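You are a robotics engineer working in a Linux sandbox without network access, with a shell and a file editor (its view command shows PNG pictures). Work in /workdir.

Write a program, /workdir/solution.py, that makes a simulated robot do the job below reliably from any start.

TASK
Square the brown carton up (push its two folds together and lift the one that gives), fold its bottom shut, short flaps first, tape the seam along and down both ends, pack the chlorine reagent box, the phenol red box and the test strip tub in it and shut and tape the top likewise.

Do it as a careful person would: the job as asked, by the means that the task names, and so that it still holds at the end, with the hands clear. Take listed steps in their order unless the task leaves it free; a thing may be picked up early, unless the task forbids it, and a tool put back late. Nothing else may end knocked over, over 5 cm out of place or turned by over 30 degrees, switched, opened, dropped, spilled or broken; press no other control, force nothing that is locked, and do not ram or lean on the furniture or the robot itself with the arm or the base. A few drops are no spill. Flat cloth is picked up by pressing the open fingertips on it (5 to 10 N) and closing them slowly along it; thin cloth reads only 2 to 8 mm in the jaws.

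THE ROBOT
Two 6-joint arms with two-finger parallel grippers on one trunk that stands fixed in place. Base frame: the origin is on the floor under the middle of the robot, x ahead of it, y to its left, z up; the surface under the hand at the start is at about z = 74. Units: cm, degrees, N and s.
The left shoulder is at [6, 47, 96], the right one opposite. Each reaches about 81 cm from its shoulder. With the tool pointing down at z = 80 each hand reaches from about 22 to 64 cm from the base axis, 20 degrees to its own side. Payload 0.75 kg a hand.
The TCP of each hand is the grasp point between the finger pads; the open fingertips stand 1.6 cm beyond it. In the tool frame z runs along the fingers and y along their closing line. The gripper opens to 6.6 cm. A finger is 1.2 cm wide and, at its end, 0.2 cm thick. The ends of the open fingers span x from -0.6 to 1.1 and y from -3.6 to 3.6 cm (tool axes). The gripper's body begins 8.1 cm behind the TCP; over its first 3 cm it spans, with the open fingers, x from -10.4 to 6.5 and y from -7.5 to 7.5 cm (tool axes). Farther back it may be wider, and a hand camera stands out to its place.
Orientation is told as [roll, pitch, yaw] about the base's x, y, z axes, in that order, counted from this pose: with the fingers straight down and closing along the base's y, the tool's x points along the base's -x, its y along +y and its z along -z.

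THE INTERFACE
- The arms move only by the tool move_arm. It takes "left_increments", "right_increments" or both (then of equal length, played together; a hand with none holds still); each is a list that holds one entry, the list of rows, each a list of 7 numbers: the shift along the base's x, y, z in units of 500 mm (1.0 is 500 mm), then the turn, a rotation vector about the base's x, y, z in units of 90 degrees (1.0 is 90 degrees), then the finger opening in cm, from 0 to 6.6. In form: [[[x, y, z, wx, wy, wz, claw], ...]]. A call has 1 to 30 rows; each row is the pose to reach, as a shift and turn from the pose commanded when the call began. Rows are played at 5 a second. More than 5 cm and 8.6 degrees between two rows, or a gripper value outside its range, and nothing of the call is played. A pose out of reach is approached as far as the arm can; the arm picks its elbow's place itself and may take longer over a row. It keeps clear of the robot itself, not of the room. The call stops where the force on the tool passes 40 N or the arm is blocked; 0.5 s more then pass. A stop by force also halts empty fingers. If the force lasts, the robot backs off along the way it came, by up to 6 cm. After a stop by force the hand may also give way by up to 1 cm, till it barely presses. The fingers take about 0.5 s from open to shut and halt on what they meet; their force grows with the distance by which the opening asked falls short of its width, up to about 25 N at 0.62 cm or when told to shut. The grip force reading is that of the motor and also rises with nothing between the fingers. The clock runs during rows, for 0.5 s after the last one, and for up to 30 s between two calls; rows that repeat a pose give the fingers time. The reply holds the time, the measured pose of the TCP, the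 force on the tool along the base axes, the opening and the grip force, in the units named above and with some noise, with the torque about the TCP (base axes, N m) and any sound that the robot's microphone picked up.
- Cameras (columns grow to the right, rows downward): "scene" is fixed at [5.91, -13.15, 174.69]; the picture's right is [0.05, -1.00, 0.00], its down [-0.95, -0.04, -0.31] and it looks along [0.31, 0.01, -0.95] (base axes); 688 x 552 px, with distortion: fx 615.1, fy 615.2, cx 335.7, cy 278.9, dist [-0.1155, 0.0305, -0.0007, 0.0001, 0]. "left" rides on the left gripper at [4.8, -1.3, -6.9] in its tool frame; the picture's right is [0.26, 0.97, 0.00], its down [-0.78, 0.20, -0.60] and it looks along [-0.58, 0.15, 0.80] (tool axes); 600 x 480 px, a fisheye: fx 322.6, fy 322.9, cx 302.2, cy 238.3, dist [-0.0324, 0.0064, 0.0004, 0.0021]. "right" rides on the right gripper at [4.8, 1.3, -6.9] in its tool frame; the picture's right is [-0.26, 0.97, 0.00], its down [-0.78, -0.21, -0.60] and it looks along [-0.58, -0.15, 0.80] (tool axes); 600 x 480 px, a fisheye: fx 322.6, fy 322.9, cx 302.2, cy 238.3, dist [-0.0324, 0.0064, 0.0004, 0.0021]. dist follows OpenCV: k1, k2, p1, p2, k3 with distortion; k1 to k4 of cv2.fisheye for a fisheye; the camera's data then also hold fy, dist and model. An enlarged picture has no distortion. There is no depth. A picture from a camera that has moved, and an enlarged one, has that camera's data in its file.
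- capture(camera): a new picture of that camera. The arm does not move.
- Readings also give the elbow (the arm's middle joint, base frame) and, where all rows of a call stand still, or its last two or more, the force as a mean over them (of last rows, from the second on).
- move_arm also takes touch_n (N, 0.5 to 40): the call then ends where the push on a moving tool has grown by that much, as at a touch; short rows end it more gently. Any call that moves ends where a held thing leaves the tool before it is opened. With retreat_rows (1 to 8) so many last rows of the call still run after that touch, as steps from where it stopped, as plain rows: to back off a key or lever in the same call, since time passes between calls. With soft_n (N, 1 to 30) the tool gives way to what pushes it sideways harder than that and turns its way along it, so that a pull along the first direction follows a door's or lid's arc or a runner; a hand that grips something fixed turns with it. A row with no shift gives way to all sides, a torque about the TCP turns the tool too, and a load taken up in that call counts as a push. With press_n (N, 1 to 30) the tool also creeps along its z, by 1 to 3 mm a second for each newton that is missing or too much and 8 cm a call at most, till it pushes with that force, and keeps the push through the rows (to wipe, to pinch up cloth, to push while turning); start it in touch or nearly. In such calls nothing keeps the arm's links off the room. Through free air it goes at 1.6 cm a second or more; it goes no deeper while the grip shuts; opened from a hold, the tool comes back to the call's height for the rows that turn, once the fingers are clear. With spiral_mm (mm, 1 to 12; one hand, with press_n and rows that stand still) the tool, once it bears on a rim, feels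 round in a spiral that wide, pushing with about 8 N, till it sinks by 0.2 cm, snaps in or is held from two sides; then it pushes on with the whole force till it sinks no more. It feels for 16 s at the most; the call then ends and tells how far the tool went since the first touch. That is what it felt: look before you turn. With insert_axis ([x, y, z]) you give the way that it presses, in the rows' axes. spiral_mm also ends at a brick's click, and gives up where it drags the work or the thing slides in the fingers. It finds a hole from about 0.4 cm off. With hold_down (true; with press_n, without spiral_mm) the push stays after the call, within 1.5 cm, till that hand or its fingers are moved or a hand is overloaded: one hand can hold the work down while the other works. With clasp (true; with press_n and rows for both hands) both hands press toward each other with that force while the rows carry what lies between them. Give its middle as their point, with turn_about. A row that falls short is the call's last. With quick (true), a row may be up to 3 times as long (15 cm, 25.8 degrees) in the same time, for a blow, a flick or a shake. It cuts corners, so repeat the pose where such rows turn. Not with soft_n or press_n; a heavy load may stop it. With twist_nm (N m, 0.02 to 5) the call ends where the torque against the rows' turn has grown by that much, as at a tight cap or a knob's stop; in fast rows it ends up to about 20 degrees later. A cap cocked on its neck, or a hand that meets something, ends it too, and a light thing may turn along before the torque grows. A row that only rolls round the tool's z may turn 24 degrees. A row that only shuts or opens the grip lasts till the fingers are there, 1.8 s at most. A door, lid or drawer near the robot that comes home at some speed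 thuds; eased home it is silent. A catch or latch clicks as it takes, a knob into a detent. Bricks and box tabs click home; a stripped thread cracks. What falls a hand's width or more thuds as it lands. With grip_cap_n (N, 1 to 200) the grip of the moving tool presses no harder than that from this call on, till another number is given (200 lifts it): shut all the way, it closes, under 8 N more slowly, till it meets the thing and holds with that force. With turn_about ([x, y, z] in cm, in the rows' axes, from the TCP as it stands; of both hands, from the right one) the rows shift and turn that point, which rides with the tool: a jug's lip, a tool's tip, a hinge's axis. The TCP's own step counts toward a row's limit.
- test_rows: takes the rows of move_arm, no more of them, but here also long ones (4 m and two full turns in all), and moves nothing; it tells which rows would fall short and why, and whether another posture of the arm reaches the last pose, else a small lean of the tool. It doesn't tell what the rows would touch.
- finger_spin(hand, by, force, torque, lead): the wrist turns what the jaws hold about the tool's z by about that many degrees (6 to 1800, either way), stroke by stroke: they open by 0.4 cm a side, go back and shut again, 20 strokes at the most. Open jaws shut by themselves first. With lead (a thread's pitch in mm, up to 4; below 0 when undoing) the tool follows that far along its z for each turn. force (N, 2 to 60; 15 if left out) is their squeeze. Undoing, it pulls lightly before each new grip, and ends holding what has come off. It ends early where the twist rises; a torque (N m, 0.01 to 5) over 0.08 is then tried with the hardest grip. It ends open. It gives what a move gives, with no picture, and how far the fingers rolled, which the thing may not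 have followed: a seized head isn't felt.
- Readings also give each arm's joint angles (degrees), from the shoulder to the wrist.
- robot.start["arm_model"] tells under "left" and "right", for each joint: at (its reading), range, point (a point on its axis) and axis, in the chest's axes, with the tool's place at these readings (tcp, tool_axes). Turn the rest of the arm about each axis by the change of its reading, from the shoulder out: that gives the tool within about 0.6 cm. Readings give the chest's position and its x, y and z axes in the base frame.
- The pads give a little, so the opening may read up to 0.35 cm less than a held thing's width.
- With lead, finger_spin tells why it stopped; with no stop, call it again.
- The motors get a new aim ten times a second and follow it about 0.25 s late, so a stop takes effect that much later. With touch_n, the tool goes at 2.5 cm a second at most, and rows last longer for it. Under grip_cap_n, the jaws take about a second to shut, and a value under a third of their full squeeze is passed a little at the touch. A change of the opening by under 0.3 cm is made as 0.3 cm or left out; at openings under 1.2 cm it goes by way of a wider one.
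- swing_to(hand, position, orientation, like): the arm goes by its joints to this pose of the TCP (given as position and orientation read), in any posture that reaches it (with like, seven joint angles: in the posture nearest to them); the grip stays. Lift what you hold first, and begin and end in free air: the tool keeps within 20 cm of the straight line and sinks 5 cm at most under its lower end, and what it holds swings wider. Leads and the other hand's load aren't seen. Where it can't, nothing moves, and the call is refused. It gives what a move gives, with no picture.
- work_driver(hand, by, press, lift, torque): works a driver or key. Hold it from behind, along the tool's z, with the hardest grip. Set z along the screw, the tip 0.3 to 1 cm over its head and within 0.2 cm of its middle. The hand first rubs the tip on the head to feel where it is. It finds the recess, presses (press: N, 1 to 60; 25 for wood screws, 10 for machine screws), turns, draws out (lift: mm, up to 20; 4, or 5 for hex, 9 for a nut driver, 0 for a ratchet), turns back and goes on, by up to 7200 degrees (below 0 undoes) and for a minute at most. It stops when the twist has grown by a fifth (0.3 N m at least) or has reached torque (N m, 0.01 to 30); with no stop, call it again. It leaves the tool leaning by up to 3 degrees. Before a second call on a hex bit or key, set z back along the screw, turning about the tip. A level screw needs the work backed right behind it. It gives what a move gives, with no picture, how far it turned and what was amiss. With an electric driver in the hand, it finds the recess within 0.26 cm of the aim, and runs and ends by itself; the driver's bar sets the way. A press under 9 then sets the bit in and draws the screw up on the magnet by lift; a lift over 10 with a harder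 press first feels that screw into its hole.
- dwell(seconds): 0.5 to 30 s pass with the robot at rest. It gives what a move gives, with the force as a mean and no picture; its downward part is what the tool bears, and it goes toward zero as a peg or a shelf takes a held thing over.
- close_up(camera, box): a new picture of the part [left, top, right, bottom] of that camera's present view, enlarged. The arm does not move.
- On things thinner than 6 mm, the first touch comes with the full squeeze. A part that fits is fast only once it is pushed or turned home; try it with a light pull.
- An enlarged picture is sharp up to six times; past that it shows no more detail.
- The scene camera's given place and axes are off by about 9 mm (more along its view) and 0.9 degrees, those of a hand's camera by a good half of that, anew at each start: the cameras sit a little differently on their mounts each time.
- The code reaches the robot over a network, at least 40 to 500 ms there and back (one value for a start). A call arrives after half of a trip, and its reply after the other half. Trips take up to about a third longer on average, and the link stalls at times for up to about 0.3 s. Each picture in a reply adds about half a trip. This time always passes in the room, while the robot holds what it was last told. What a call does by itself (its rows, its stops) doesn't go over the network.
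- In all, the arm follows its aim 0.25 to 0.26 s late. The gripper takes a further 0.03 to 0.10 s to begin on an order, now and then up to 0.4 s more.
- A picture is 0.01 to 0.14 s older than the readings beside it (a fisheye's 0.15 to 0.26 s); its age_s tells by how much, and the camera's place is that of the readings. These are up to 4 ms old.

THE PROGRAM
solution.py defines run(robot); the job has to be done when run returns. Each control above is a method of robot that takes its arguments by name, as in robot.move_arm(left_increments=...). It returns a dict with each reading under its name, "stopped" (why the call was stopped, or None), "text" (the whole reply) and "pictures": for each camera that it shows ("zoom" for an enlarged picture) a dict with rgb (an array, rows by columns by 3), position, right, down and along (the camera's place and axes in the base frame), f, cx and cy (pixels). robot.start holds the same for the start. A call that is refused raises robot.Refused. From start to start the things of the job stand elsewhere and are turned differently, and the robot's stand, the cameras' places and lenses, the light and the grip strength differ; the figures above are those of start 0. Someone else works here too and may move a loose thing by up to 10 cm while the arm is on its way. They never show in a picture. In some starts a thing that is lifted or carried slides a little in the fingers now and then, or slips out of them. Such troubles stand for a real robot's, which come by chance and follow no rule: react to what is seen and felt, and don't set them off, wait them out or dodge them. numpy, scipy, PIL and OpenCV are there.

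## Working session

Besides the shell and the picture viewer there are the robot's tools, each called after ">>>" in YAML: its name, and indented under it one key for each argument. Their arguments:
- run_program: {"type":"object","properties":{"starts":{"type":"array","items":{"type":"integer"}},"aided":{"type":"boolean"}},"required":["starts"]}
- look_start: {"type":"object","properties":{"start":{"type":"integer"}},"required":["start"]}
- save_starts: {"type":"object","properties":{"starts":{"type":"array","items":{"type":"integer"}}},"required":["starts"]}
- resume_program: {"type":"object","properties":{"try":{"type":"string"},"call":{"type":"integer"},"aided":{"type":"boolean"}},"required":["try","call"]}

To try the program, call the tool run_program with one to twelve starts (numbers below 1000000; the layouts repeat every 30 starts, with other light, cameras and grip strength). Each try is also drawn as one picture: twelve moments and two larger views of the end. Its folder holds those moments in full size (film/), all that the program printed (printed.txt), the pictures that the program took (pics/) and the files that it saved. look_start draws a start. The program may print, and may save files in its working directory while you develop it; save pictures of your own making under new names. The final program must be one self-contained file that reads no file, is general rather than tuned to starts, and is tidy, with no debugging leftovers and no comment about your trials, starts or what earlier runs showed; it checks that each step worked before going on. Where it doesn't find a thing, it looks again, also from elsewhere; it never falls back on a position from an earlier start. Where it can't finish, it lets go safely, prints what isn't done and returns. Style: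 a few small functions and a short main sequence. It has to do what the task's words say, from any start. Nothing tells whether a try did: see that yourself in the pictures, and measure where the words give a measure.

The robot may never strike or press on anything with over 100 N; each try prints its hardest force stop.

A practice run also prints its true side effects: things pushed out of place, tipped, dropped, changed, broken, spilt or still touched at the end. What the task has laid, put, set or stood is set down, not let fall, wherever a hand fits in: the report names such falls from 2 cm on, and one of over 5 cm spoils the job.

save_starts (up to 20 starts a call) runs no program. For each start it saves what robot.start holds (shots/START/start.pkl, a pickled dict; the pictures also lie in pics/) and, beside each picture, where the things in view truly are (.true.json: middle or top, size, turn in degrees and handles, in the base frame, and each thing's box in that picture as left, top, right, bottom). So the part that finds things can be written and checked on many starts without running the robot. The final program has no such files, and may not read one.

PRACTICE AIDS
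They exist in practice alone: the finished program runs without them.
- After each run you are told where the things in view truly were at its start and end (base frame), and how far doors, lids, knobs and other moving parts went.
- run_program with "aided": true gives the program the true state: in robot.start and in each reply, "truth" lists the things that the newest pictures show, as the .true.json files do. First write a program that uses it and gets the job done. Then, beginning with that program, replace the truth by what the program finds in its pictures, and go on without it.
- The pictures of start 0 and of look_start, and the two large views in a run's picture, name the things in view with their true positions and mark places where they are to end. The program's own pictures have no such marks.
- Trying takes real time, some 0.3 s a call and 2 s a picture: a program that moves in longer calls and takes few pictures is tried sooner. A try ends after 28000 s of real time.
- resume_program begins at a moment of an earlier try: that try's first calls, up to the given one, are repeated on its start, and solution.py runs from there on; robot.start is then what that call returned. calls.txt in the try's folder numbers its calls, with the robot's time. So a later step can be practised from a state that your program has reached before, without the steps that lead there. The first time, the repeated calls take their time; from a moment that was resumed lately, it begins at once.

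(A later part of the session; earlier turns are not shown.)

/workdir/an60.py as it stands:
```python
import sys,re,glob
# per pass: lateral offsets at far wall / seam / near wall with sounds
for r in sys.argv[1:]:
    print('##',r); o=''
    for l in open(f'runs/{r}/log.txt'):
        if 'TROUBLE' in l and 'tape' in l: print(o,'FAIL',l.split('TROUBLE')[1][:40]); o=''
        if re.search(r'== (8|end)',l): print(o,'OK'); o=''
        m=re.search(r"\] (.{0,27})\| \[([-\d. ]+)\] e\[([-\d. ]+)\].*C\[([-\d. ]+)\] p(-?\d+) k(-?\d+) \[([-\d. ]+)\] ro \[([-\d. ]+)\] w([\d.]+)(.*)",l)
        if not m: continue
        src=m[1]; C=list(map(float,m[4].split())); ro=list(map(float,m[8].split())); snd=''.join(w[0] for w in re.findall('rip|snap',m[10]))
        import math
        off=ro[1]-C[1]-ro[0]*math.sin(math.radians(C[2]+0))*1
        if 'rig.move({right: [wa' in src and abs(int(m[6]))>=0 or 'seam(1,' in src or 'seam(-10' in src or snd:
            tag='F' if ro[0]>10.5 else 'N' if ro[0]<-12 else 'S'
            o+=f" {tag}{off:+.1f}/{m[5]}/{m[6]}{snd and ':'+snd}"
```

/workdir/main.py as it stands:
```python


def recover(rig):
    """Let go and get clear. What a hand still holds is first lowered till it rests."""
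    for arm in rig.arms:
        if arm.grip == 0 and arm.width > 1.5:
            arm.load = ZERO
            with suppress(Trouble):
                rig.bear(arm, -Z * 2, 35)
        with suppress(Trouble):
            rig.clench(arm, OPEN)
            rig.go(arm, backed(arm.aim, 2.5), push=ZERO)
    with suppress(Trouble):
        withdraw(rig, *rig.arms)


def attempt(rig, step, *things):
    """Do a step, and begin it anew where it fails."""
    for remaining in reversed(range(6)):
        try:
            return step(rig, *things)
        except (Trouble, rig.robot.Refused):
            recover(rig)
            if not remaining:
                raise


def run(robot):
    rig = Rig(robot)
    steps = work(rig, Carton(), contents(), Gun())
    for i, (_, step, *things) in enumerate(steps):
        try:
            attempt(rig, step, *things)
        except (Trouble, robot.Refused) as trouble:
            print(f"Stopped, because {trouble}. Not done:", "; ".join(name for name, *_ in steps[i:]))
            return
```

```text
truly, at the start (base frame, cm): brown carton middle [44.2, -10.9, 74.2], turned -81.0 degrees; chlorine reagent box middle [30.1, 6.3, 75.7], turned 69.0 degrees; brown carton inside top [39.8, -11.6, 81.8], turned -81.0 degrees; phenol red box middle [43.1, 17.0, 75.5], turned 9.0 degrees; test strip tub middle [53.7, 19.9, 76.2], turned 125.0 degrees; brown carton left bottom flap middle [35.3, -8.8, 74.8], turned to 0.0 degrees (shut 90.0, open 0.0); brown carton front bottom flap middle [35.5, -12.3, 74.2], turned to 0.0 degrees (shut 90.0, open 0.0); brown carton left wall middle [43.7, -7.4, 74.8], turned to 2.0 degrees (shut 90.0, open 0.0); brown carton back bottom flap middle [37.8, -27.1, 75.1], turned to 0.0 degrees (shut 90.0,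 open 0.0); brown carton back wall middle [46.6, -25.7, 75.1], turned to 178.0 degrees (shut 90.0, open 0.0); brown carton left top flap middle [52.1, -6.1, 74.8], turned to 0.0 degrees (shut 90.0, open 0.0); brown carton front top flap middle [53.0, -9.5, 74.2], turned to 0.0 degrees (shut 90.0, open 0.0); brown carton back top flap middle [55.4, -24.3, 75.1], turned to 0.0 degrees (shut 90.0, open 0.0)
truly, at the end (base frame, cm): brown carton middle [38.0, 1.3, 79.2], turned -11.0 degrees; brown carton back top flap middle [35.8, -10.0, 84.3], turned to 90.2 degrees (shut 90.0, open 0.0); brown carton back wall middle [35.0, -13.8, 79.2], turned to 90.2 degrees (shut 90.0, open 0.0); brown carton right top flap middle [43.7, -7.7, 83.9], turned to 90.0 degrees (shut 90.0, open 0.0); brown carton left top flap middle [29.3, -4.8, 83.9], turned to 90.1 degrees (shut 90.0, open 0.0); brown carton front top flap middle [37.3, -2.4, 84.3], turned to 90.3 degrees (shut 90.0, open 0.0); brown carton right wall middle [47.5, -8.4, 79.2], turned to 89.8 degrees (shut 90.0, open 0.0); brown carton left wall middle [25.6, -4.0, 79.2], turned to 89.8 degrees (shut 90.0, open 0.0)
truly, parts that move: brown carton left bottom flap turns from 90 (shut) to 0 (open) degrees: 0 at the start, 0 to 145.1 on the way, 89.7 at the end; brown carton front bottom flap turns from 90 (shut) to 0 (open) degrees: 0 at the start, -1.4 to 90.3 on the way, 90 at the end; brown carton left wall turns from 90 (shut) to 0 (open) degrees: 2 at the start, 2 to 130.5 on the way, 89.8 at the end; brown carton back bottom flap turns from 90 (shut) to 0 (open) degrees: 0 at the start, -0.8 to 90.3 on the way, 90 at the end; brown carton back wall turns from 90 (shut) to 0 (open) degrees: 178 at the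 start, 49.5 to 178 on the way, 90.2 at the end; brown carton left top flap turns from 90 (shut) to 0 (open) degrees: 0 at the start, 0 to 145.6 on the way, 90.1 at the end; brown carton front top flap turns from 90 (shut) to 0 (open) degrees: 0 at the start, -5.7 to 90.3 on the way, 90.3 at the end; brown carton back top flap turns from 90 (shut) to 0 (open) degrees: 0 at the start, -3.8 to 90.3 on the way, 90.2 at the end

start 56: the program ran to its end; ended at 1769 s after 773 calls; force stops 0; side effects: none; picture: runs/133_start56/film.png
truly, at the start (base frame, cm): brown carton middle [44.6, -23.6, 74.2], turned -87.0 degrees; chlorine reagent box middle [45.0, 0.6, 75.7], turned 126.0 degrees; brown carton inside top [40.2, -23.8, 81.8], turned -87.0 degrees; phenol red box middle [56.4, 19.6, 75.5], turned 48.0 degrees; test strip tub middle [61.1, 11.3, 76.2], turned 131.0 degrees; brown carton back bottom flap middle [36.5, -39.0, 75.1], turned to 0.0 degrees (shut 90.0, open 0.0); brown carton front bottom flap middle [35.7, -24.0, 74.2], turned to 0.0 degrees (shut 90.0, open 0.0); brown carton left bottom flap middle [36.0, -20.5, 74.8], turned to 0.0 degrees (shut 90.0, open 0.0); brown carton back wall middle [45.3, -38.6, 75.1], turned to 178.0 degrees (shut 90.0, open 0.0); brown carton left wall middle [44.5, -20.1, 74.8], turned to 2.0 degrees (shut 90.0, open 0.0); side brush middle [41.6, 85.6, 75.2], turned -94.0 degrees; brown carton back top flap middle [54.2, -38.1, 75.1], turned to 0.0 degrees (shut 90.0, open 0.0); brown carton front top flap middle [53.5, -23.2, 74.2], turned to 0.0 degrees (shut 90.0, open 0.0); brown carton left top flap middle [52.9, -19.7, 74.8], turned to 0.0 degrees (shut 90.0, open 0.0); blue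 tape gun middle [44.3, -67.0, 76.9], turned 37.0 degrees
truly, at the end (base frame, cm): brown carton middle [39.3, 1.4, 79.2], turned -15.0 degrees; brown carton back top flap middle [35.8, -9.6, 84.3], turned to 90.2 degrees (shut 90.0, open 0.0); brown carton back wall middle [34.8, -13.3, 79.2], turned to 88.1 degrees (shut 90.0, open 0.0); brown carton right top flap middle [44.2, -7.7, 83.9], turned to 90.0 degrees (shut 90.0, open 0.0); brown carton left top flap middle [29.9, -4.1, 83.9], turned to 90.1 degrees (shut 90.0, open 0.0); brown carton front top flap middle [38.3, -2.3, 84.3], turned to 90.3 degrees (shut 90.0, open 0.0); brown carton right wall middle [47.8, -8.9, 79.2], turned to 91.9 degrees (shut 90.0, open 0.0); brown carton left wall middle [26.3, -3.0, 79.2], turned to 91.9 degrees (shut 90.0, open 0.0)
truly, parts that move: brown carton back bottom flap turns from 90 (shut) to 0 (open) degrees: 0 at the start, -1.4 to 90.3 on the way, 90 at the end; brown carton front bottom flap turns from 90 (shut) to 0 (open) degrees: 0 at the start, -1.5 to 90.3 on the way, 90 at the end; brown carton left bottom flap turns from 90 (shut) to 0 (open) degrees: 0 at the start, 0 to 137.1 on the way, 89.7 at the end; brown carton back wall turns from 90 (shut) to 0 (open) degrees: 178 at the start, 45 to 178 on the way, 88.1 at the end; brown carton left wall turns from 90 (shut) to 0 (open) degrees: 2 at the start, 2 to 135 on the way, 91.9 at the end; brown carton back top flap turns from 90 (shut) to 0 (open) degrees: 0 at the start, -3.1 to 90.4 on the way, 90.2 at the end; brown carton front top flap turns from 90 (shut) to 0 (open) degrees: 0 at the start, -2.5 to 90.3 on the way, 90.3 at the end; brown carton left top flap turns from 90 (shut) to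 0 (open) degrees: 0 at the start, 0 to 146.3 on the way, 90.1 at the end

start 57: the program ran to its end; ended at 1531 s after 823 calls; force stops 0; side effects: none; picture: runs/133_start57/film.png
truly, at the start (base frame, cm): brown carton middle [41.1, -23.6, 74.2], turned -88.0 degrees; chlorine reagent box middle [37.2, 6.8, 75.7], turned 51.0 degrees; brown carton inside top [36.6, -23.8, 81.8], turned -88.0 degrees; phenol red box middle [45.0, 15.8, 75.5], turned -52.0 degrees; test strip tub middle [60.6, -3.3, 76.2], turned -162.0 degrees; brown carton back wall middle [41.5, -38.6, 75.1], turned to 178.0 degrees (shut 90.0, open 0.0); brown carton back top flap middle [50.4, -38.3, 75.1], turned to 0.0 degrees (shut 90.0, open 0.0); brown carton right wall middle [41.6, -42.1, 74.4], turned to 2.0 degrees (shut 90.0, open 0.0); brown carton right top flap middle [50.1, -41.9, 74.4], turned to -0.0 degrees (shut 90.0, open 0.0); brown carton back bottom flap middle [32.6, -38.9, 75.1], turned to 0.0 degrees (shut 90.0, open 0.0); brown carton front top flap middle [50.0, -23.4, 74.2], turned to 0.0 degrees (shut 90.0, open 0.0); brown carton left wall middle [41.0, -20.1, 74.8], turned to 2.0 degrees (shut 90.0, open 0.0); brown carton left top flap middle [49.5, -19.9, 74.8], turned to 0.0 degrees (shut 90.0, open 0.0); brown carton right bottom flap middle [33.1, -42.4, 74.4], turned to -0.0 degrees (shut 90.0, open 0.0); brown carton left bottom flap middle [32.5, -20.4, 74.8], turned to 0.0 degrees (shut 90.0, open 0.0); brown carton front bottom flap middle [32.2, -23.9, 74.2], turned to 0.0 degrees (shut 90.0, open 0.0)
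truly, at the end (base frame, cm): brown carton middle [39.1, 1.4, 79.2], turned -12.0 degrees; brown carton back top flap middle [36.5, -9.9, 84.3], turned to 90.2 degrees (shut 90.0, open 0.0); brown carton back wall middle [35.7, -13.6, 79.2], turned to 89.4 degrees (shut 90.0, open 0.0); brown carton right top flap middle [44.6, -7.6, 83.9], turned to 90.0 degrees (shut 90.0, open 0.0); brown carton left top flap middle [30.2, -4.6, 83.9], turned to 90.1 degrees (shut 90.0, open 0.0); brown carton front top flap middle [38.3, -2.4, 84.3], turned to 90.3 degrees (shut 90.0, open 0.0); brown carton right wall middle [48.3, -8.5, 79.2], turned to 90.6 degrees (shut 90.0, open 0.0); brown carton left wall middle [26.5, -3.8, 79.2], turned to 90.6 degrees (shut 90.0, open 0.0)
truly, parts that move: brown carton back wall turns from 90 (shut) to 0 (open) degrees: 178 at the start, 50.3 to 178 on the way, 89.4 at the end; brown carton back top flap turns from 90 (shut) to 0 (open) degrees: 0 at the start, -2.2 to 90.5 on the way, 90.2 at the end; brown carton right wall turns from 90 (shut) to 0 (open) degrees: 2 at the start, 2 to 129.7 on the way, 90.6 at the end; brown carton right top flap turns from 90 (shut) to 0 (open) degrees: -0 at the start, -0 to 139 on the way, 90 at the end; brown carton back bottom flap turns from 90 (shut) to 0 (open) degrees: 0 at the start, -1.4 to 90.3 on the way, 90 at the end; brown carton front top flap turns from 90 (shut) to 0 (open) degrees: 0 at the start, -3.7 to 90.3 on the way, 90.3 at the end; brown carton left wall turns from 90 (shut) to 0 (open) degrees: 2 at the start, 2 to 129.7 on the way, 90.6 at the end; brown carton left top flap turns from 90 (shut) to 0 (open) degrees: 0 at the start, 0 to 146 on the way, 90.1 at the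 end

start 58: the program ran to its end; ended at 1117 s after 581 calls; force stops 1, the hardest at 44 N; side effects: none; picture: runs/133_start58/film.png
truly, at the start (base frame, cm): brown carton middle [34.4, -10.8, 74.2], turned -56.0 degrees; chlorine reagent box middle [28.3, 16.6, 75.7], turned -123.0 degrees; brown carton inside top [30.7, -13.3, 81.8], turned -56.0 degrees; phenol red box middle [39.0, 33.8, 75.5], turned 96.0 degrees; test strip tub middle [50.1, 11.0, 76.2], turned -36.0 degrees; brown carton left bottom flap middle [25.4, -12.6, 74.8], turned to 0.0 degrees (shut 90.0, open 0.0); brown carton left wall middle [32.5, -7.9, 74.8], turned to 2.0 degrees (shut 90.0, open 0.0); brown carton front bottom flap middle [27.0, -15.8, 74.2], turned to 0.0 degrees (shut 90.0, open 0.0); brown carton left top flap middle [39.5, -3.2, 74.8], turned to 0.0 degrees (shut 90.0, open 0.0); brown carton front top flap middle [41.8, -5.9, 74.2], turned to 0.0 degrees (shut 90.0, open 0.0); brown carton back bottom flap middle [35.4, -28.2, 75.1], turned to 0.0 degrees (shut 90.0, open 0.0); brown carton back wall middle [42.7, -23.3, 75.1], turned to 178.0 degrees (shut 90.0, open 0.0); brown carton back top flap middle [50.1, -18.3, 75.1], turned to 0.0 degrees (shut 90.0, open 0.0)
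truly, at the end (base frame, cm): brown carton middle [35.1, -13.0, 86.6], turned -11.0 degrees; chlorine reagent box middle [27.5, 16.6, 75.7], turned 1.0 degrees; brown carton inside top [36.6, -5.5, 91.1], turned -11.0 degrees; phenol red box middle [27.3, 26.6, 75.5], turned 0.0 degrees; test strip tub middle [56.3, 26.6, 76.2], turned -28.0 degrees; brown carton front bottom flap middle [35.8, -9.3, 91.7], turned to 90.2 degrees (shut 90.0, open 0.0); brown carton right bottom flap middle [44.0, -6.8, 91.3], turned to 90.0 degrees (shut 90.0, open 0.0); brown carton left bottom flap middle [29.5, -4.2, 91.3], turned to 90.1 degrees (shut 90.0, open 0.0); brown carton back bottom flap middle [37.6, -1.7, 91.7], turned to 90.3 degrees (shut 90.0, open 0.0); blue tape gun middle [29.5, -39.8, 78.9], turned -21.0 degrees; brown carton back wall middle [38.3, 2.0, 86.6], turned to 91.1 degrees (shut 90.0, open 0.0); brown carton right wall middle [47.7, -7.6, 86.6], turned to 88.9 degrees (shut 90.0, open 0.0); brown carton left wall middle [25.7, -3.4, 86.6], turned to 88.9 degrees (shut 90.0, open 0.0); brown carton front top flap middle [35.1, -13.1, 77.8], turned to -0.7 degrees (shut 90.0, open 0.0); brown carton back top flap middle [38.3, 1.9, 77.8], turned to 1.5 degrees (shut 90.0, open 0.0); brown carton left top flap middle [25.7, -3.4, 78.2], turned to 0.0 degrees (shut 90.0, open 0.0)
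truly, parts that move: brown carton left bottom flap turns from 90 (shut) to 0 (open) degrees: 0 at the start, 0 to 144.6 on the way, 90.1 at the end; brown carton left wall turns from 90 (shut) to 0 (open) degrees: 2 at the start, 2 to 127.2 on the way, 88.9 at the end; brown carton front bottom flap turns from 90 (shut) to 0 (open) degrees: 0 at the start, -1.4 to 90.3 on the way, 90.2 at the end; brown carton left top flap turns from 90 (shut) to 0 (open) degrees: 0 at the start, 0 to 0 on the way, 0 at the end; brown carton front top flap turns from 90 (shut) to 0 (open) degrees: 0 at the start, -2.4 to 4 on the way, -0.7 at the end; brown carton back bottom flap turns from 90 (shut) to 0 (open) degrees: 0 at the start, -1.4 to 90.3 on the way, 90.3 at the end; brown carton back wall turns from 90 (shut) to 0 (open) degrees: 178 at the start, 52.8 to 178 on the way, 91.1 at the end; brown carton back top flap turns from 90 (shut) to 0 (open) degrees: 0 at the start, -0.9 to 2.5 on the way, 1.5 at the end

start 59: the program ran to its end; ended at 1585 s after 763 calls; force stops 0; side effects: none; picture: runs/133_start59/film.png
truly, at the start (base frame, cm): brown carton middle [38.1, -10.0, 74.2], turned -71.0 degrees; chlorine reagent box middle [31.5, 22.8, 75.7], turned -151.0 degrees; brown carton inside top [33.9, -11.4, 81.8], turned -71.0 degrees; phenol red box middle [52.4, 13.6, 75.5], turned 150.0 degrees; test strip tub middle [42.1, 11.1, 76.2], turned -90.0 degrees; brown carton front bottom flap middle [29.7, -12.9, 74.2], turned to 0.0 degrees (shut 90.0, open 0.0); brown carton left bottom flap middle [28.9, -9.4, 74.8], turned to 0.0 degrees (shut 90.0, open 0.0); brown carton back bottom flap middle [34.6, -27.1, 75.1], turned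 to 0.0 degrees (shut 90.0, open 0.0); brown carton left wall middle [36.9, -6.7, 74.8], turned to 2.0 degrees (shut 90.0, open 0.0); brown carton back wall middle [43.0, -24.2, 75.1], turned to 178.0 degrees (shut 90.0, open 0.0); brown carton left top flap middle [45.0, -3.9, 74.8], turned to 0.0 degrees (shut 90.0, open 0.0); brown carton front top flap middle [46.5, -7.1, 74.2], turned to 0.0 degrees (shut 90.0, open 0.0); brown carton back top flap middle [51.4, -21.3, 75.1], turned to 0.0 degrees (shut 90.0, open 0.0); leaflet middle [68.3, -16.2, 87.3], turned -88.0 degrees
truly, at the end (base frame, cm): brown carton middle [37.6, 1.7, 79.2], turned -11.0 degrees; brown carton back top flap middle [35.5, -9.7, 84.3], turned to 90.2 degrees (shut 90.0, open 0.0); brown carton back wall middle [34.7, -13.4, 79.2], turned to 90.2 degrees (shut 90.0, open 0.0); brown carton right top flap middle [43.4, -7.3, 83.9], turned to 90.0 degrees (shut 90.0, open 0.0); brown carton left top flap middle [28.9, -4.5, 83.9], turned to 90.1 degrees (shut 90.0, open 0.0); brown carton front top flap middle [36.9, -2.1, 84.3], turned to 90.3 degrees (shut 90.0, open 0.0); brown carton right wall middle [47.2, -8.0, 79.2], turned to 89.8 degrees (shut 90.0, open 0.0); brown carton left wall middle [25.2, -3.8, 79.2], turned to 89.8 degrees (shut 90.0, open 0.0); blue tape gun middle [31.4, -56.0, 76.9], turned 31.0 degrees
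truly, parts that move: brown carton front bottom flap turns from 90 (shut) to 0 (open) degrees: 0 at the start, -1.5 to 90.4 on the way, 90 at the end; brown carton left bottom flap turns from 90 (shut) to 0 (open) degrees: 0 at the start, 0 to 144.8 on the way, 89.7 at the end; brown carton back bottom flap turns from 90 (shut) to 0 (open) degrees: 0 at the start, -1.5 to 90.4 on the way, 90 at the end; brown carton left wall turns from 90 (shut) to 0 (open) degrees: 2 at the start, 2 to 129.8 on the way, 89.8 at the end; brown carton back wall turns from 90 (shut) to 0 (open) degrees: 178 at the start, 50.2 to 178 on the way, 90.2 at the end; brown carton left top flap turns from 90 (shut) to 0 (open) degrees: 0 at the start, 0 to 145.5 on the way, 90.1 at the end; brown carton front top flap turns from 90 (shut) to 0 (open) degrees: 0 at the start, -3.6 to 90.3 on the way, 90.3 at the end; brown carton back top flap turns from 90 (shut) to 0 (open) degrees: 0 at the start, -2 to 90.4 on the way, 90.2 at the end
```

```bash
cd /workdir; for s in $(seq 48 59); do echo "## $s"; grep -E 'TROUB|STOP|GAVE|== end|CRASH|CAP|RANGE' runs/133_start$s/log.txt | grep -v "right hand): the held thing left" | cut -c1-150; done; grep CRASH runs/133_start51/log.txt | cut -c1-1200; python3 an60.py 133_start{48,49,50,52,53,54,55,56,57,58,59} | sed -E 's/ S-[12][0-9]\.[0-9][^ ]*//' | cut -c1-200
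```

```text
## 48
[778] == end t=1560
## 49
[820] == end t=1597
## 50
[794] == end t=1471
## 51
[10] CRASH np.r_[guess[:3], np.zeros(30)], ~~~^^^^^^^^^^^^^^^^^^^^^^^^^^^^^^^^^^^^^^^^^^^^^^^^^^^^^^^^^^^^^^^^^ np.r_[5, 5, 8, ARM_ERRORS, ARM_ERRORS]
## 52
[815] == end t=1626
## 53
[747] == end t=1488
## 54
[80] STOP stopped in row 3 (left hand): the held thing left the tool; the commanded pose is now the measured one
[85] TROUBLE the chlorine reagent box is not in the hand ['clear_table', 'put', 'check_held']
[792] == end t=1484
## 55
[749] == end t=1415
## 56
[758] == end t=1731
## 57
[509] TROUBLE the chlorine reagent box is not in the hand ['pack', '__enter__', 'holding']
[808] == end t=1501
## 58
[415] STOP stopped in row 6 (right hand): the force on the tool passed its limit at 44 N (the readings are from after the stop); the commande
[415] TROUBLE stopped in row 6 (right hand): the force on the tool passed its limit at 44 N (the readings are from after the stop); the commanded pose
[447] TROUBLE the tape gun is nowhere to be seen ['tape', '__enter__', 'wielding']
[479] TROUBLE the tape gun is nowhere to be seen ['tape', '__enter__', 'wielding']
[511] TROUBLE the tape gun is nowhere to be seen ['tape', '__enter__', 'wielding']
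[543] TROUBLE the tape gun is nowhere to be seen ['tape', '__enter__', 'wielding']
[575] TROUBLE the tape gun is nowhere to be seen ['tape', '__enter__', 'wielding']
[581] GAVE UP the tape gun is nowhere to be seen
## 59
[748] == end t=1552
[10] CRASH np.r_[guess[:3], np.zeros(30)], ~~~^^^^^^^^^^^^^^^^^^^^^^^^^^^^^^^^^^^^^^^^^^^^^^^^^^^^^^^^^^^^^^^^^ np.r_[5, 5, 8, ARM_ERRORS, ARM_ERRORS], (50, 40, 30, 30, 20, 20, 12, 12, 8, 5, 3, 3)) ^^^^^^^^^^^^^^^^^^^^^^^^^^^^^^^^^^^^^^^^^^^^^^^^^^^^^^^^^^^^^^^^^^^^^^^^^^^^^^^^^^^^^ File "solution.py", line 1557, in fit x,D.support=_fit(*a,**k) ~~~~^^^^^^^^ File "solution.py", line 473, in fit here = outline(x) File "solution.py", line 470, in outline return np.concatenate([(view.project(points[index]) * normals).sum(1) ~~~~~~~~~~~~~~^^^^^^^^^^^^^^^^^^^^^^^^^^^^^^^^^^^^^^^^^^^^^^^^ for view, (index, normals, *_) in zip(views, matches)]) ^^^^^^^^^^^^^^^^^^^^^^^^^^^^^^^^^^^^^^^^^^^^^^^^^^^^^^^ ValueError: need at least one array to concatenate
## 133_start48
 F-0.2/48/6:r F-0.1/48/7:r S-0.2/48/0:rrrr S-0.1/48/-0:rrrr N+0.1/47/-4:r N+0.3/47/-5:r OK
 F+0.5/48/6:r F+0.4/48/6:rsr F+0.4/49/6:rr S-0.1/47/-1:rrr S-0.0/47/-1:rrr N-0.2/45/-2:r N-0.0/45/-3:rsr OK
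## 133_start49
 F+0.0/48/6:r F+0.2/48/6:r S-0.0/48/-1:rrrr S+0.5/48/-1:rrr N+0.6/47/-5:r N+0.9/47/-6:r OK
 F+0.5/48/6:r F+0.2/48/7:rsr F+0.3/48/6:r S+0.6/48/-1:rrr S+0.5/48/-1:rrr N+0.3/47/-3:r N+0.9/48/-3:rsr OK
## 133_start50
 F+0.3/48/6:r F+0.2/48/7:rr S+0.3/49/-0:rrr S+0.6/48/-1:rrrr N+1.1/49/-7:r N+0.8/48/-7:r OK
 F+0.5/47/8:r F+0.4/46/9:rsr F+0.4/47/8:rr S-0.4/45/-1:rrr S-0.1/46/-1:rrr N-0.7/44/-7:r N-0.7/44/-7:rsr OK
## 133_start52
 F-0.5/48/6:r F-0.6/47/6:r S-0.6/47/-0:rrrr S-0.2/47/-0:rrr N-0.5/48/-0:r N-0.3/45/-4:r N+0.1/46/-5:r OK
 F-0.2/47/6:r F+0.0/47/7:rsr F-0.2/47/7:r F+0.3/48/1:r S-1.0/45/-1:rrrr S-1.2/45/-1:rrr N-1.2/43/-3:r N-1.6/42/-4:rsr OK
## 133_start53
 F+0.6/47/7:r F+0.9/47/8:r S+0.3/47/0:rrrr S+0.5/47/-0:rrrr S+0.3/46/-1:r N-0.5/42/-9:r OK
 F+1.0/47/7:r F+0.9/47/8:rsr F+1.0/47/8:rr S-0.3/46/-0:rrrr S-0.3/46/-1:rrr N-0.3/45/-8:r N-0.7/44/-8:rsr OK
## 133_start54
 F+0.8/50/6:r F+1.0/50/6:r F+0.7/50/0:r S+0.8/49/0:rrrr S+1.0/49/-0:rrr N+1.2/47/-4:r N+1.2/48/-5:r OK
 F-0.1/48/6:r F-0.0/47/7:rsr F-0.0/47/7:r S-1.0/45/-1:rrr S-0.9/45/-1:rrrr N-1.0/43/-3:r N-1.0/43/-5:rsr OK
## 133_start55
 F+0.2/47/9:r F+0.7/48/9:rr S-0.2/47/-0:rrr S+0.1/47/-1:rrr N-0.2/45/-8:r N-0.7/44/-9:r OK
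 F+0.3/47/8:r F+0.5/47/8:rsr F+0.3/47/9:rr S-0.3/46/-1:rrr S-0.2/46/-1:rrr N-0.5/45/-8:r N-0.8/44/-8:sr OK
## 133_start56
 F+1.1/48/7:r F+1.0/48/7:r S+0.9/48/-0:rrrr S+1.4/48/0:rrr N+0.9/46/-5:r N+1.2/47/-6:r OK
 F+0.5/48/6:r F+0.3/47/8:rsr F+0.2/47/8:r F+0.2/47/0:r S+0.6/47/-1:rrr S+1.0/47/-1:rrrr N+0.4/45/-3:r N+0.6/45/-4:rsr N+0.6/46/-4:r OK
## 133_start57
 F+0.7/48/6:r F+1.1/49/7:r F+0.8/48/-0:r S+0.6/48/-0:rrr S+1.0/48/0:rrr N+1.0/48/-2:r N+1.1/48/-5:r OK
 F+0.6/48/6:r F+0.6/47/7:rsr F+0.3/47/7:rr S-0.0/46/-1:rrrr S+0.2/46/-1:rrr N-0.1/44/-3:r N-0.2/45/-5:rsr OK
## 133_start58
 F+0.3/47/9:r F+0.6/47/8:rr S-0.3/46/-1:rrr S+0.1/47/-1:rrr N-0.4/45/-6:r N-0.6/45/-7:r FAIL  stopped in row 6 (right hand): the forc
 FAIL  the tape gun is nowhere to be seen ['ta
 FAIL  the tape gun is nowhere to be seen ['ta
 FAIL  the tape gun is nowhere to be seen ['ta
 FAIL  the tape gun is nowhere to be seen ['ta
 FAIL  the tape gun is nowhere to be seen ['ta
## 133_start59
 F+0.4/47/9:r F+0.6/47/9:rr S-0.1/47/-1:rrr S+0.2/48/-1:rrr N-0.4/47/-8:r OK
 F+1.0/48/9:r F+0.5/47/9:rsr F+0.4/47/9:r S-0.3/46/-1:rrr S-0.4/46/-1:rrrr N-0.9/44/-8:r N-1.0/44/-8:sr OK
```

```bash
cd /workdir; ls; wc -l core.py see.py job.py main.py dbg.py; ls runs | tail -30
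```

```text
an20.py
an21.py
an22.py
an23.py
an24.py
an25.py
an26.py
an27.py
an28.py
an29.py
an30.py
an31.py
an32.py
an33.py
an34.py
an35.py
an36.py
an37.py
an40.py
an41.py
an42.py
an43.py
an44.py
an45.py
an46.py
an47.py
an50.py
an51.py
an52.py
an53.py
an54.py
an55.py
an56.py
an57.py
an58.py
an59.py
an60.py
an61.py
an62.py
an63.py
core.py
dbg.py
dev.py
dry.py
dry_extra.py
e1.py
ed.py
hub.py
job.py
kin.py
lg
lib.py
main.py
mk.py
mk.sh
mont.py
ms
off.py
old
old2
pics
reg.py
reg2.py
runs
see.py
shots
solution.py
st.py
start0
tab.py
tl
tr_
v
x.py
x1.py
x10.py
x11.py
x12.py
x13.py
x14.py
x2.py
x3.py
x4.py
x5.py
x6.py
x7.py
x8.py
x9.py
  332 core.py
  338 see.py
  804 job.py
   36 main.py
  151 dbg.py
 1661 total
127_start8
127_start9
128_start10
129_start10
130_start4
131_start6
132_start0
132_start1
132_start11
132_start12
132_start13
132_start14
132_start15
132_start17
132_start3
132_start5
132_start7
132_start8
133_start48
133_start49
133_start50
133_start51
133_start52
133_start53
133_start54
133_start55
133_start56
133_start57
133_start58
133_start59
```

```bash
cd /workdir; cat core.py
```

```text
"""Square a carton up, shut and tape its bottom, pack three things, shut and tape its top.

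Lengths are in cm, angles in degrees and forces in N. A pose is (position, axes) in the base frame.
"""
import re
from collections import namedtuple
from contextlib import contextmanager, suppress
from itertools import chain, islice, product, takewhile

import cv2
import numpy as np
from scipy.spatial.transform import Rotation

X, Y, Z = np.eye(3)
ZERO = np.zeros(3)
DOWN = np.diag([-1.0, 1.0, -1.0])
TABLE = 74.0
OPEN = 6.6


class Trouble(Exception):
    """A step did not work."""


# ---------------------------------------------------------------- geometry

def vec(*parts):
    return np.array(parts, float)


def norm(v):
    return np.linalg.norm(v, axis=-1)


def unit(v):
    return np.asarray(v, float) / norm(v)


def cos(angle):
    return np.cos(np.radians(angle))


def sin(angle):
    return np.sin(np.radians(angle))


def wrap(angle, period=360):
    return (angle + period / 2) % period - period / 2


def heading(v):
    return np.degrees(np.arctan2(v[1], v[0]))


def turn(vector):
    return cv2.Rodrigues(np.radians(vector))[0]


def rot(axis, angle):
    return turn(axis * angle)


def rotvec(R):
    return Rotation.from_matrix(R).as_rotvec(degrees=True)


def point(pose, local):
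    return pose[0] + np.asarray(local) @ pose[1].T


def within(pose, local, axes):
    """A pose that is given in the frame of another, in the base frame."""
    return point(pose, local), pose[1] @ axes


def raised(pose, height):
    return pose[0] + Z * height, pose[1]


def backed(pose, distance):
    return point(pose, -Z * distance), pose[1]


def on_table(x, y, yaw):
    return vec(x, y, TABLE), rot(Z, yaw)


def between(a, b, share):
    """The pose that lies this share of the way from a to b."""
    return a[0] + (b[0] - a[0]) * share, turn(rotvec(b[1] @ a[1].T) * share) @ a[1]


def gap(a, b):
    """The distance and the angle between two poses."""
    return norm(b[0] - a[0]), norm(rotvec(b[1] @ a[1].T))


# ---------------------------------------------------------------- arms

UPPER, FORE, HAND, CRANK = 30.58, 30.0, 19.97, 11.24
JOINT_RANGE = np.array([[-170, 170], [-100, 67], [26, 170], [-170, 170], [10, 122], [-170, 170]])
STIFFNESS = vec(90, 300, 235, 70, 180, 13)  # N m a radian
FLANGE = np.array([[0.0, 0, 1], [0, 1, 0], [-1, 0, 0]])


class Arm:
    """One arm: its kinematics, its readings and the lag of its soft joints. Its poses are those of its tip."""

    def __init__(self, name, reply):
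        self.name = name
        self.side = 1 if name == "left" else -1
        self.shoulder = vec(6, 47 * self.side, 96)
        self.errors = np.zeros(15)  # the camera's place and axes, the joints' zeros, the shoulder's place
        self.whites = []  # the table's colour in its camera's pictures
        self.grip = OPEN
        self.tip, self.push = ZERO, ZERO  # the point of the tool that does the work, and the force it is to exert
        self.load_at, self.load = ZERO, ZERO  # the same for a weight that is carried
        self.read(reply)
        self.rebase()

    def read(self, reply):
        R = Rotation.from_euler("xyz", reply[self.name + "_orientation"], degrees=True).as_matrix() @ DOWN
        self.q = self.inverse(vec(*reply[self.name + "_position"]), R)
        self.width = reply[self.name + "_grip_width"]

    def rebase(self):
        """Take the measured pose as the one wanted."""
        self.joints = self.turning_point = self.q
        self.lagging, self.trim, self.push = vec(0, -0.7, -0.1, 0, 0, 0), np.zeros(6), ZERO
        self.command = self.forward(self.q - self.lag(self.q))

    def forward(self, q):
        R = rot(Z, -self.side * q[0]) @ rot(Y, q[1])
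        wrist = self.shoulder + R @ vec(sin(CRANK), 0, cos(CRANK)) * UPPER
        R = R @ rot(Y, q[2] - 90)
        wrist = wrist + R[:, 0] * FORE
        R = R @ rot(X, -self.side * q[3]) @ rot(Y, q[4]) @ rot(X, -self.side * q[5]) @ FLANGE
        return wrist + R[:, 2] * HAND, R

    def inverse(self, p, R):
        """The joints for a pose of the TCP, with the elbow up and the wrist bent forward."""
        d = p - R[:, 2] * HAND - self.shoulder
        reach, span = norm(d[:2]), norm(d)
        bend = np.arccos(np.clip((UPPER ** 2 + span ** 2 - FORE ** 2) / (2 * UPPER * span), -1, 1))
        upper = heading((reach, d[2])) + np.degrees(bend)
        fore = heading((reach - UPPER * cos(upper), d[2] - UPPER * sin(upper)))
        wrist = (rot(Z, heading(d)) @ rot(Y, -fore)).T @ R @ FLANGE.T
        a, b, c = Rotation.from_matrix(wrist).as_euler("XYX", degrees=True)
        s = -self.side
        return vec(s * heading(d), 90 - CRANK - upper, CRANK + upper - fore, s * a, b, s * c)

    def pose_at(self, q, tip=ZERO):
        """Where this point of the tool truly is at these readings."""
        p, R = self.forward(q + self.errors[6:12])
        return p + self.errors[12:] + R @ tip, R

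    def solve(self, pose):
        return self.inverse(point(pose, -self.tip) - self.errors[12:], pose[1]) - self.errors[6:12]

    def reaches(self, *poses):
        return all(((q > JOINT_RANGE[:, 0]) & (q < JOINT_RANGE[:, 1])).all() for q in map(self.solve, poses))

    @property
    def pose(self):
        return self.pose_at(self.q, self.tip)

    @property
    def aim(self):
        return self.pose_at(self.joints, self.tip)

    @property
    def error(self):
        return self.pose[0] - self.aim[0]

    def lag(self, q):
        """How far the joints rest from their command, through gravity and friction."""
        elbow = cos(q[1] + q[2] - 90)
        shoulder = elbow + 1.58 * sin(q[1] + CRANK)
        sag = vec(0, 0.53 * shoulder, 0.38 * elbow, 0, 0, 0)
        friction = vec(0.12, 0.39 * shoulder + 0.09, 0.36 * elbow + 0.1, 0.14, 0.14, 0.14)
        return sag + friction * self.lagging

    def give(self, q, force, at):
        """How far the command must lead the joints for this point of the tool to exert a force."""
        if not force.any():
            return 0
        points = np.array([self.pose_at(q + step, at)[0] for step in np.eye(7, 6, -1) * 0.1])
        return np.degrees((points[1:] - points[0]) @ force / 100 / np.radians(0.1) / STIFFNESS)

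    def lead(self, q):
        """Set the command that brings the joints to these readings, coming from the last ones."""
        moved = np.abs(q - self.turning_point) > 0.06
        self.lagging = np.where(moved, np.sign(self.turning_point - q), self.lagging)
        self.turning_point = np.where(moved, q, self.turning_point)
        self.trim = self.trim * np.exp(-np.abs(q - self.joints) / 15)
        self.joints = q
        strain = self.give(q, self.push, self.tip) + self.give(q, self.load, self.load_at)
        self.command = self.forward(q - self.lag(q) + self.trim + strain)

    def correct(self):
        """Make the next command take up what the joints still lack."""
        lack = self.joints - self.q
        off = np.abs(lack) > 0.08
        same_way = np.sign(lack) == -self.lagging
        self.trim = np.clip(self.trim + np.where(off, np.where(same_way, lack, 0.4 * lack), 0), -2, 2)
        self.lagging = np.where(off, -np.sign(lack), self.lagging)

    def resync(self):
        """After a long move in free air, put what is amiss down to the reckoning of the command."""
        (p, R), (wanted, axes) = self.forward(self.q), self.forward(self.joints)
        self.command = self.command[0] + p - wanted, R @ axes.T @ self.command[1]


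class Rig:
    """The robot: both arms and their cameras."""

    def __init__(self, robot):
        self.robot = robot
        self.left, self.right = self.arms = Arm("left", robot.start), Arm("right", robot.start)
        self.sounds = []

    @property
    def free(self):
        return [arm for arm in self.arms if not arm.load.any()]

    def take(self, reply):
        for arm in self.arms:
            arm.read(reply)
        for line in reply["text"].splitlines():
            self.sounds += re.findall("rip|snap", line) if line.startswith("heard") else []
        hindrance = "a pose is out of reach" if "hand out of reach" in reply["text"] else reply["stopped"]
        if hindrance and "left the tool" not in hindrance:
            for arm in self.arms:
                arm.rebase()
            raise Trouble(hindrance)

    def send(self, arms, commands, **options):
        """Go on from the first of these commands through the others. Something sliding off a finger is no hindrance."""
        steps = commands[:1]
        for command in commands[1:]:
            legs = list(zip(steps[-1], command))
            parts = int(np.max([gap(*leg) for leg in legs] / vec(4.7, 8.2))) + 1
            steps += [[between(*leg, (k + 1) / parts) for leg in legs] for k in range(parts)]
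        while steps[1:]:
            call = {}
            for arm, ((p, R), *poses) in zip(arms, zip(*steps[:31])):
                rows = [[*(to - p) / 50, *rotvec(axes @ R.T) / 90, arm.grip] for to, axes in poses]
                call[arm.name + "_increments"] = [np.array(rows).tolist()]
            reply = self.robot.move_arm(**call, **options)
            self.take(reply)
            if reply["stopped"]:
                row = re.search(r"row (\d+)", reply["stopped"])
                rest = steps[int(row[1]) if row else len(rows):]
                return self.send(arms, [[arm.forward(arm.q) for arm in arms], *rest], **options)
            steps = steps[30:]

    def play(self, tracks, hold=0, push=None, **options):
        """Play rows of joint readings for one or both arms, while their pushes change evenly."""
        n = max(len(rows) for rows in tracks.values())
        pushes = {arm: np.linspace(arm.push, (push or {}).get(arm, arm.push), n + 1)[1:] for arm in tracks}
        commands = [[arm.command for arm in tracks]]
        for i in range(n):
            for arm, rows in tracks.items():
                arm.push = pushes[arm][i]
                arm.lead(rows[i])
            commands.append([arm.command for arm in tracks])
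        self.send(list(tracks), commands + commands[-1:] * hold, **options)

    def move(self, routes, speed=3.0, push=None, **options):
        """Lead the tips together, straight from pose to pose of their routes, by so many cm a row."""
        change = max([norm(force - arm.push) for arm, force in (push or {}).items()], default=0)
        stations = list(zip(*([arm.aim, *route] for arm, route in routes.items())))
        tracks = {arm: [] for arm in routes}
        for starts, ends in zip(stations, stations[1:]):
            distance, angle = np.max([gap(a, b) for a, b in zip(starts, ends)], axis=0)
            n = int(np.ceil(max(0.5, distance / speed, angle / min(6, 4 * speed), change / 2.5 / len(stations[1:]))))
            for arm, a, b in zip(routes, starts, ends):
                tracks[arm] += [arm.solve(between(a, b, (i + 1) / n)) for i in range(n)]
        self.play(tracks, push=push, **options)

    def go(self, arm, *route, push=None, **options):
        self.move({arm: route or [arm.aim]}, push=None if push is None else {arm: push}, **options)

    def both(self, pose, stations, **options):
        """Move both arms through the poses that pose(arm, *station) gives."""
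        self.move({arm: [pose(arm, *station) for station in stations] for arm in self.arms}, **options)

    def shift(self, arm, *steps, **options):
        self.go(arm, *[(arm.aim[0] + step, arm.aim[1]) for step in np.cumsum(steps, axis=0)], **options)

    def swing(self, goals, speed=4.0, hold=1):
        """Take the arms to these poses by turning their joints evenly."""
        ways = {arm: np.linspace(arm.joints, arm.solve(goal), 11) for arm, goal in goals.items()}
        steps = [gap(arm.forward(a), arm.forward(b)) for arm, way in ways.items() for a, b in zip(way, way[1:])]
        n = int(np.ceil(10 * max(0.05, np.max(steps / vec(speed, 1.8 * speed)))))
        self.play({arm: np.linspace(way[0], way[-1], n + 1)[1:] for arm, way in ways.items()}, hold)

    def settle(self, *arms):
        """In free air, bring the measured poses to the wanted ones."""
        for _ in range(3):
            off = [arm for arm in arms if norm(arm.error) > 0.12]
            if not off:
                return
            for arm in off:
                arm.correct()
            self.move({arm: [arm.aim] for arm in off}, hold=1)

    def bear(self, arm, force, most):
        """Advance the tip along a force till it exerts it."""
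        way, start = unit(force), arm.aim[0]
        while (arm.aim[0] - start) @ way < most:
            before = arm.pose[0]
            self.shift(arm, way * max(arm.error @ way + 0.35, 0.15), push=force, hold=2)
            lack = -arm.error @ way
            if lack > (0.25 if (arm.pose[0] - before) @ way < 0.1 else 0.7):
                return self.shift(arm, -way * lack)
        raise Trouble(f"the {arm.name} hand met nothing")

    def clench(self, arm, opening, force=200):
        arm.grip = opening
        self.go(arm, hold=5, grip_cap_n=force)

    def wait(self, seconds):
        self.take(self.robot.dwell(seconds=seconds))

    def listen(self):
        """What the tape was heard to do since the last time: it rips off the roll, and snaps where a strip ends."""
        sounds, self.sounds = self.sounds, []
        return sounds

    def look(self, *arms):
        return [View(self.robot.capture(camera=arm.name)["pictures"][arm.name], arm) for arm in arms]
```

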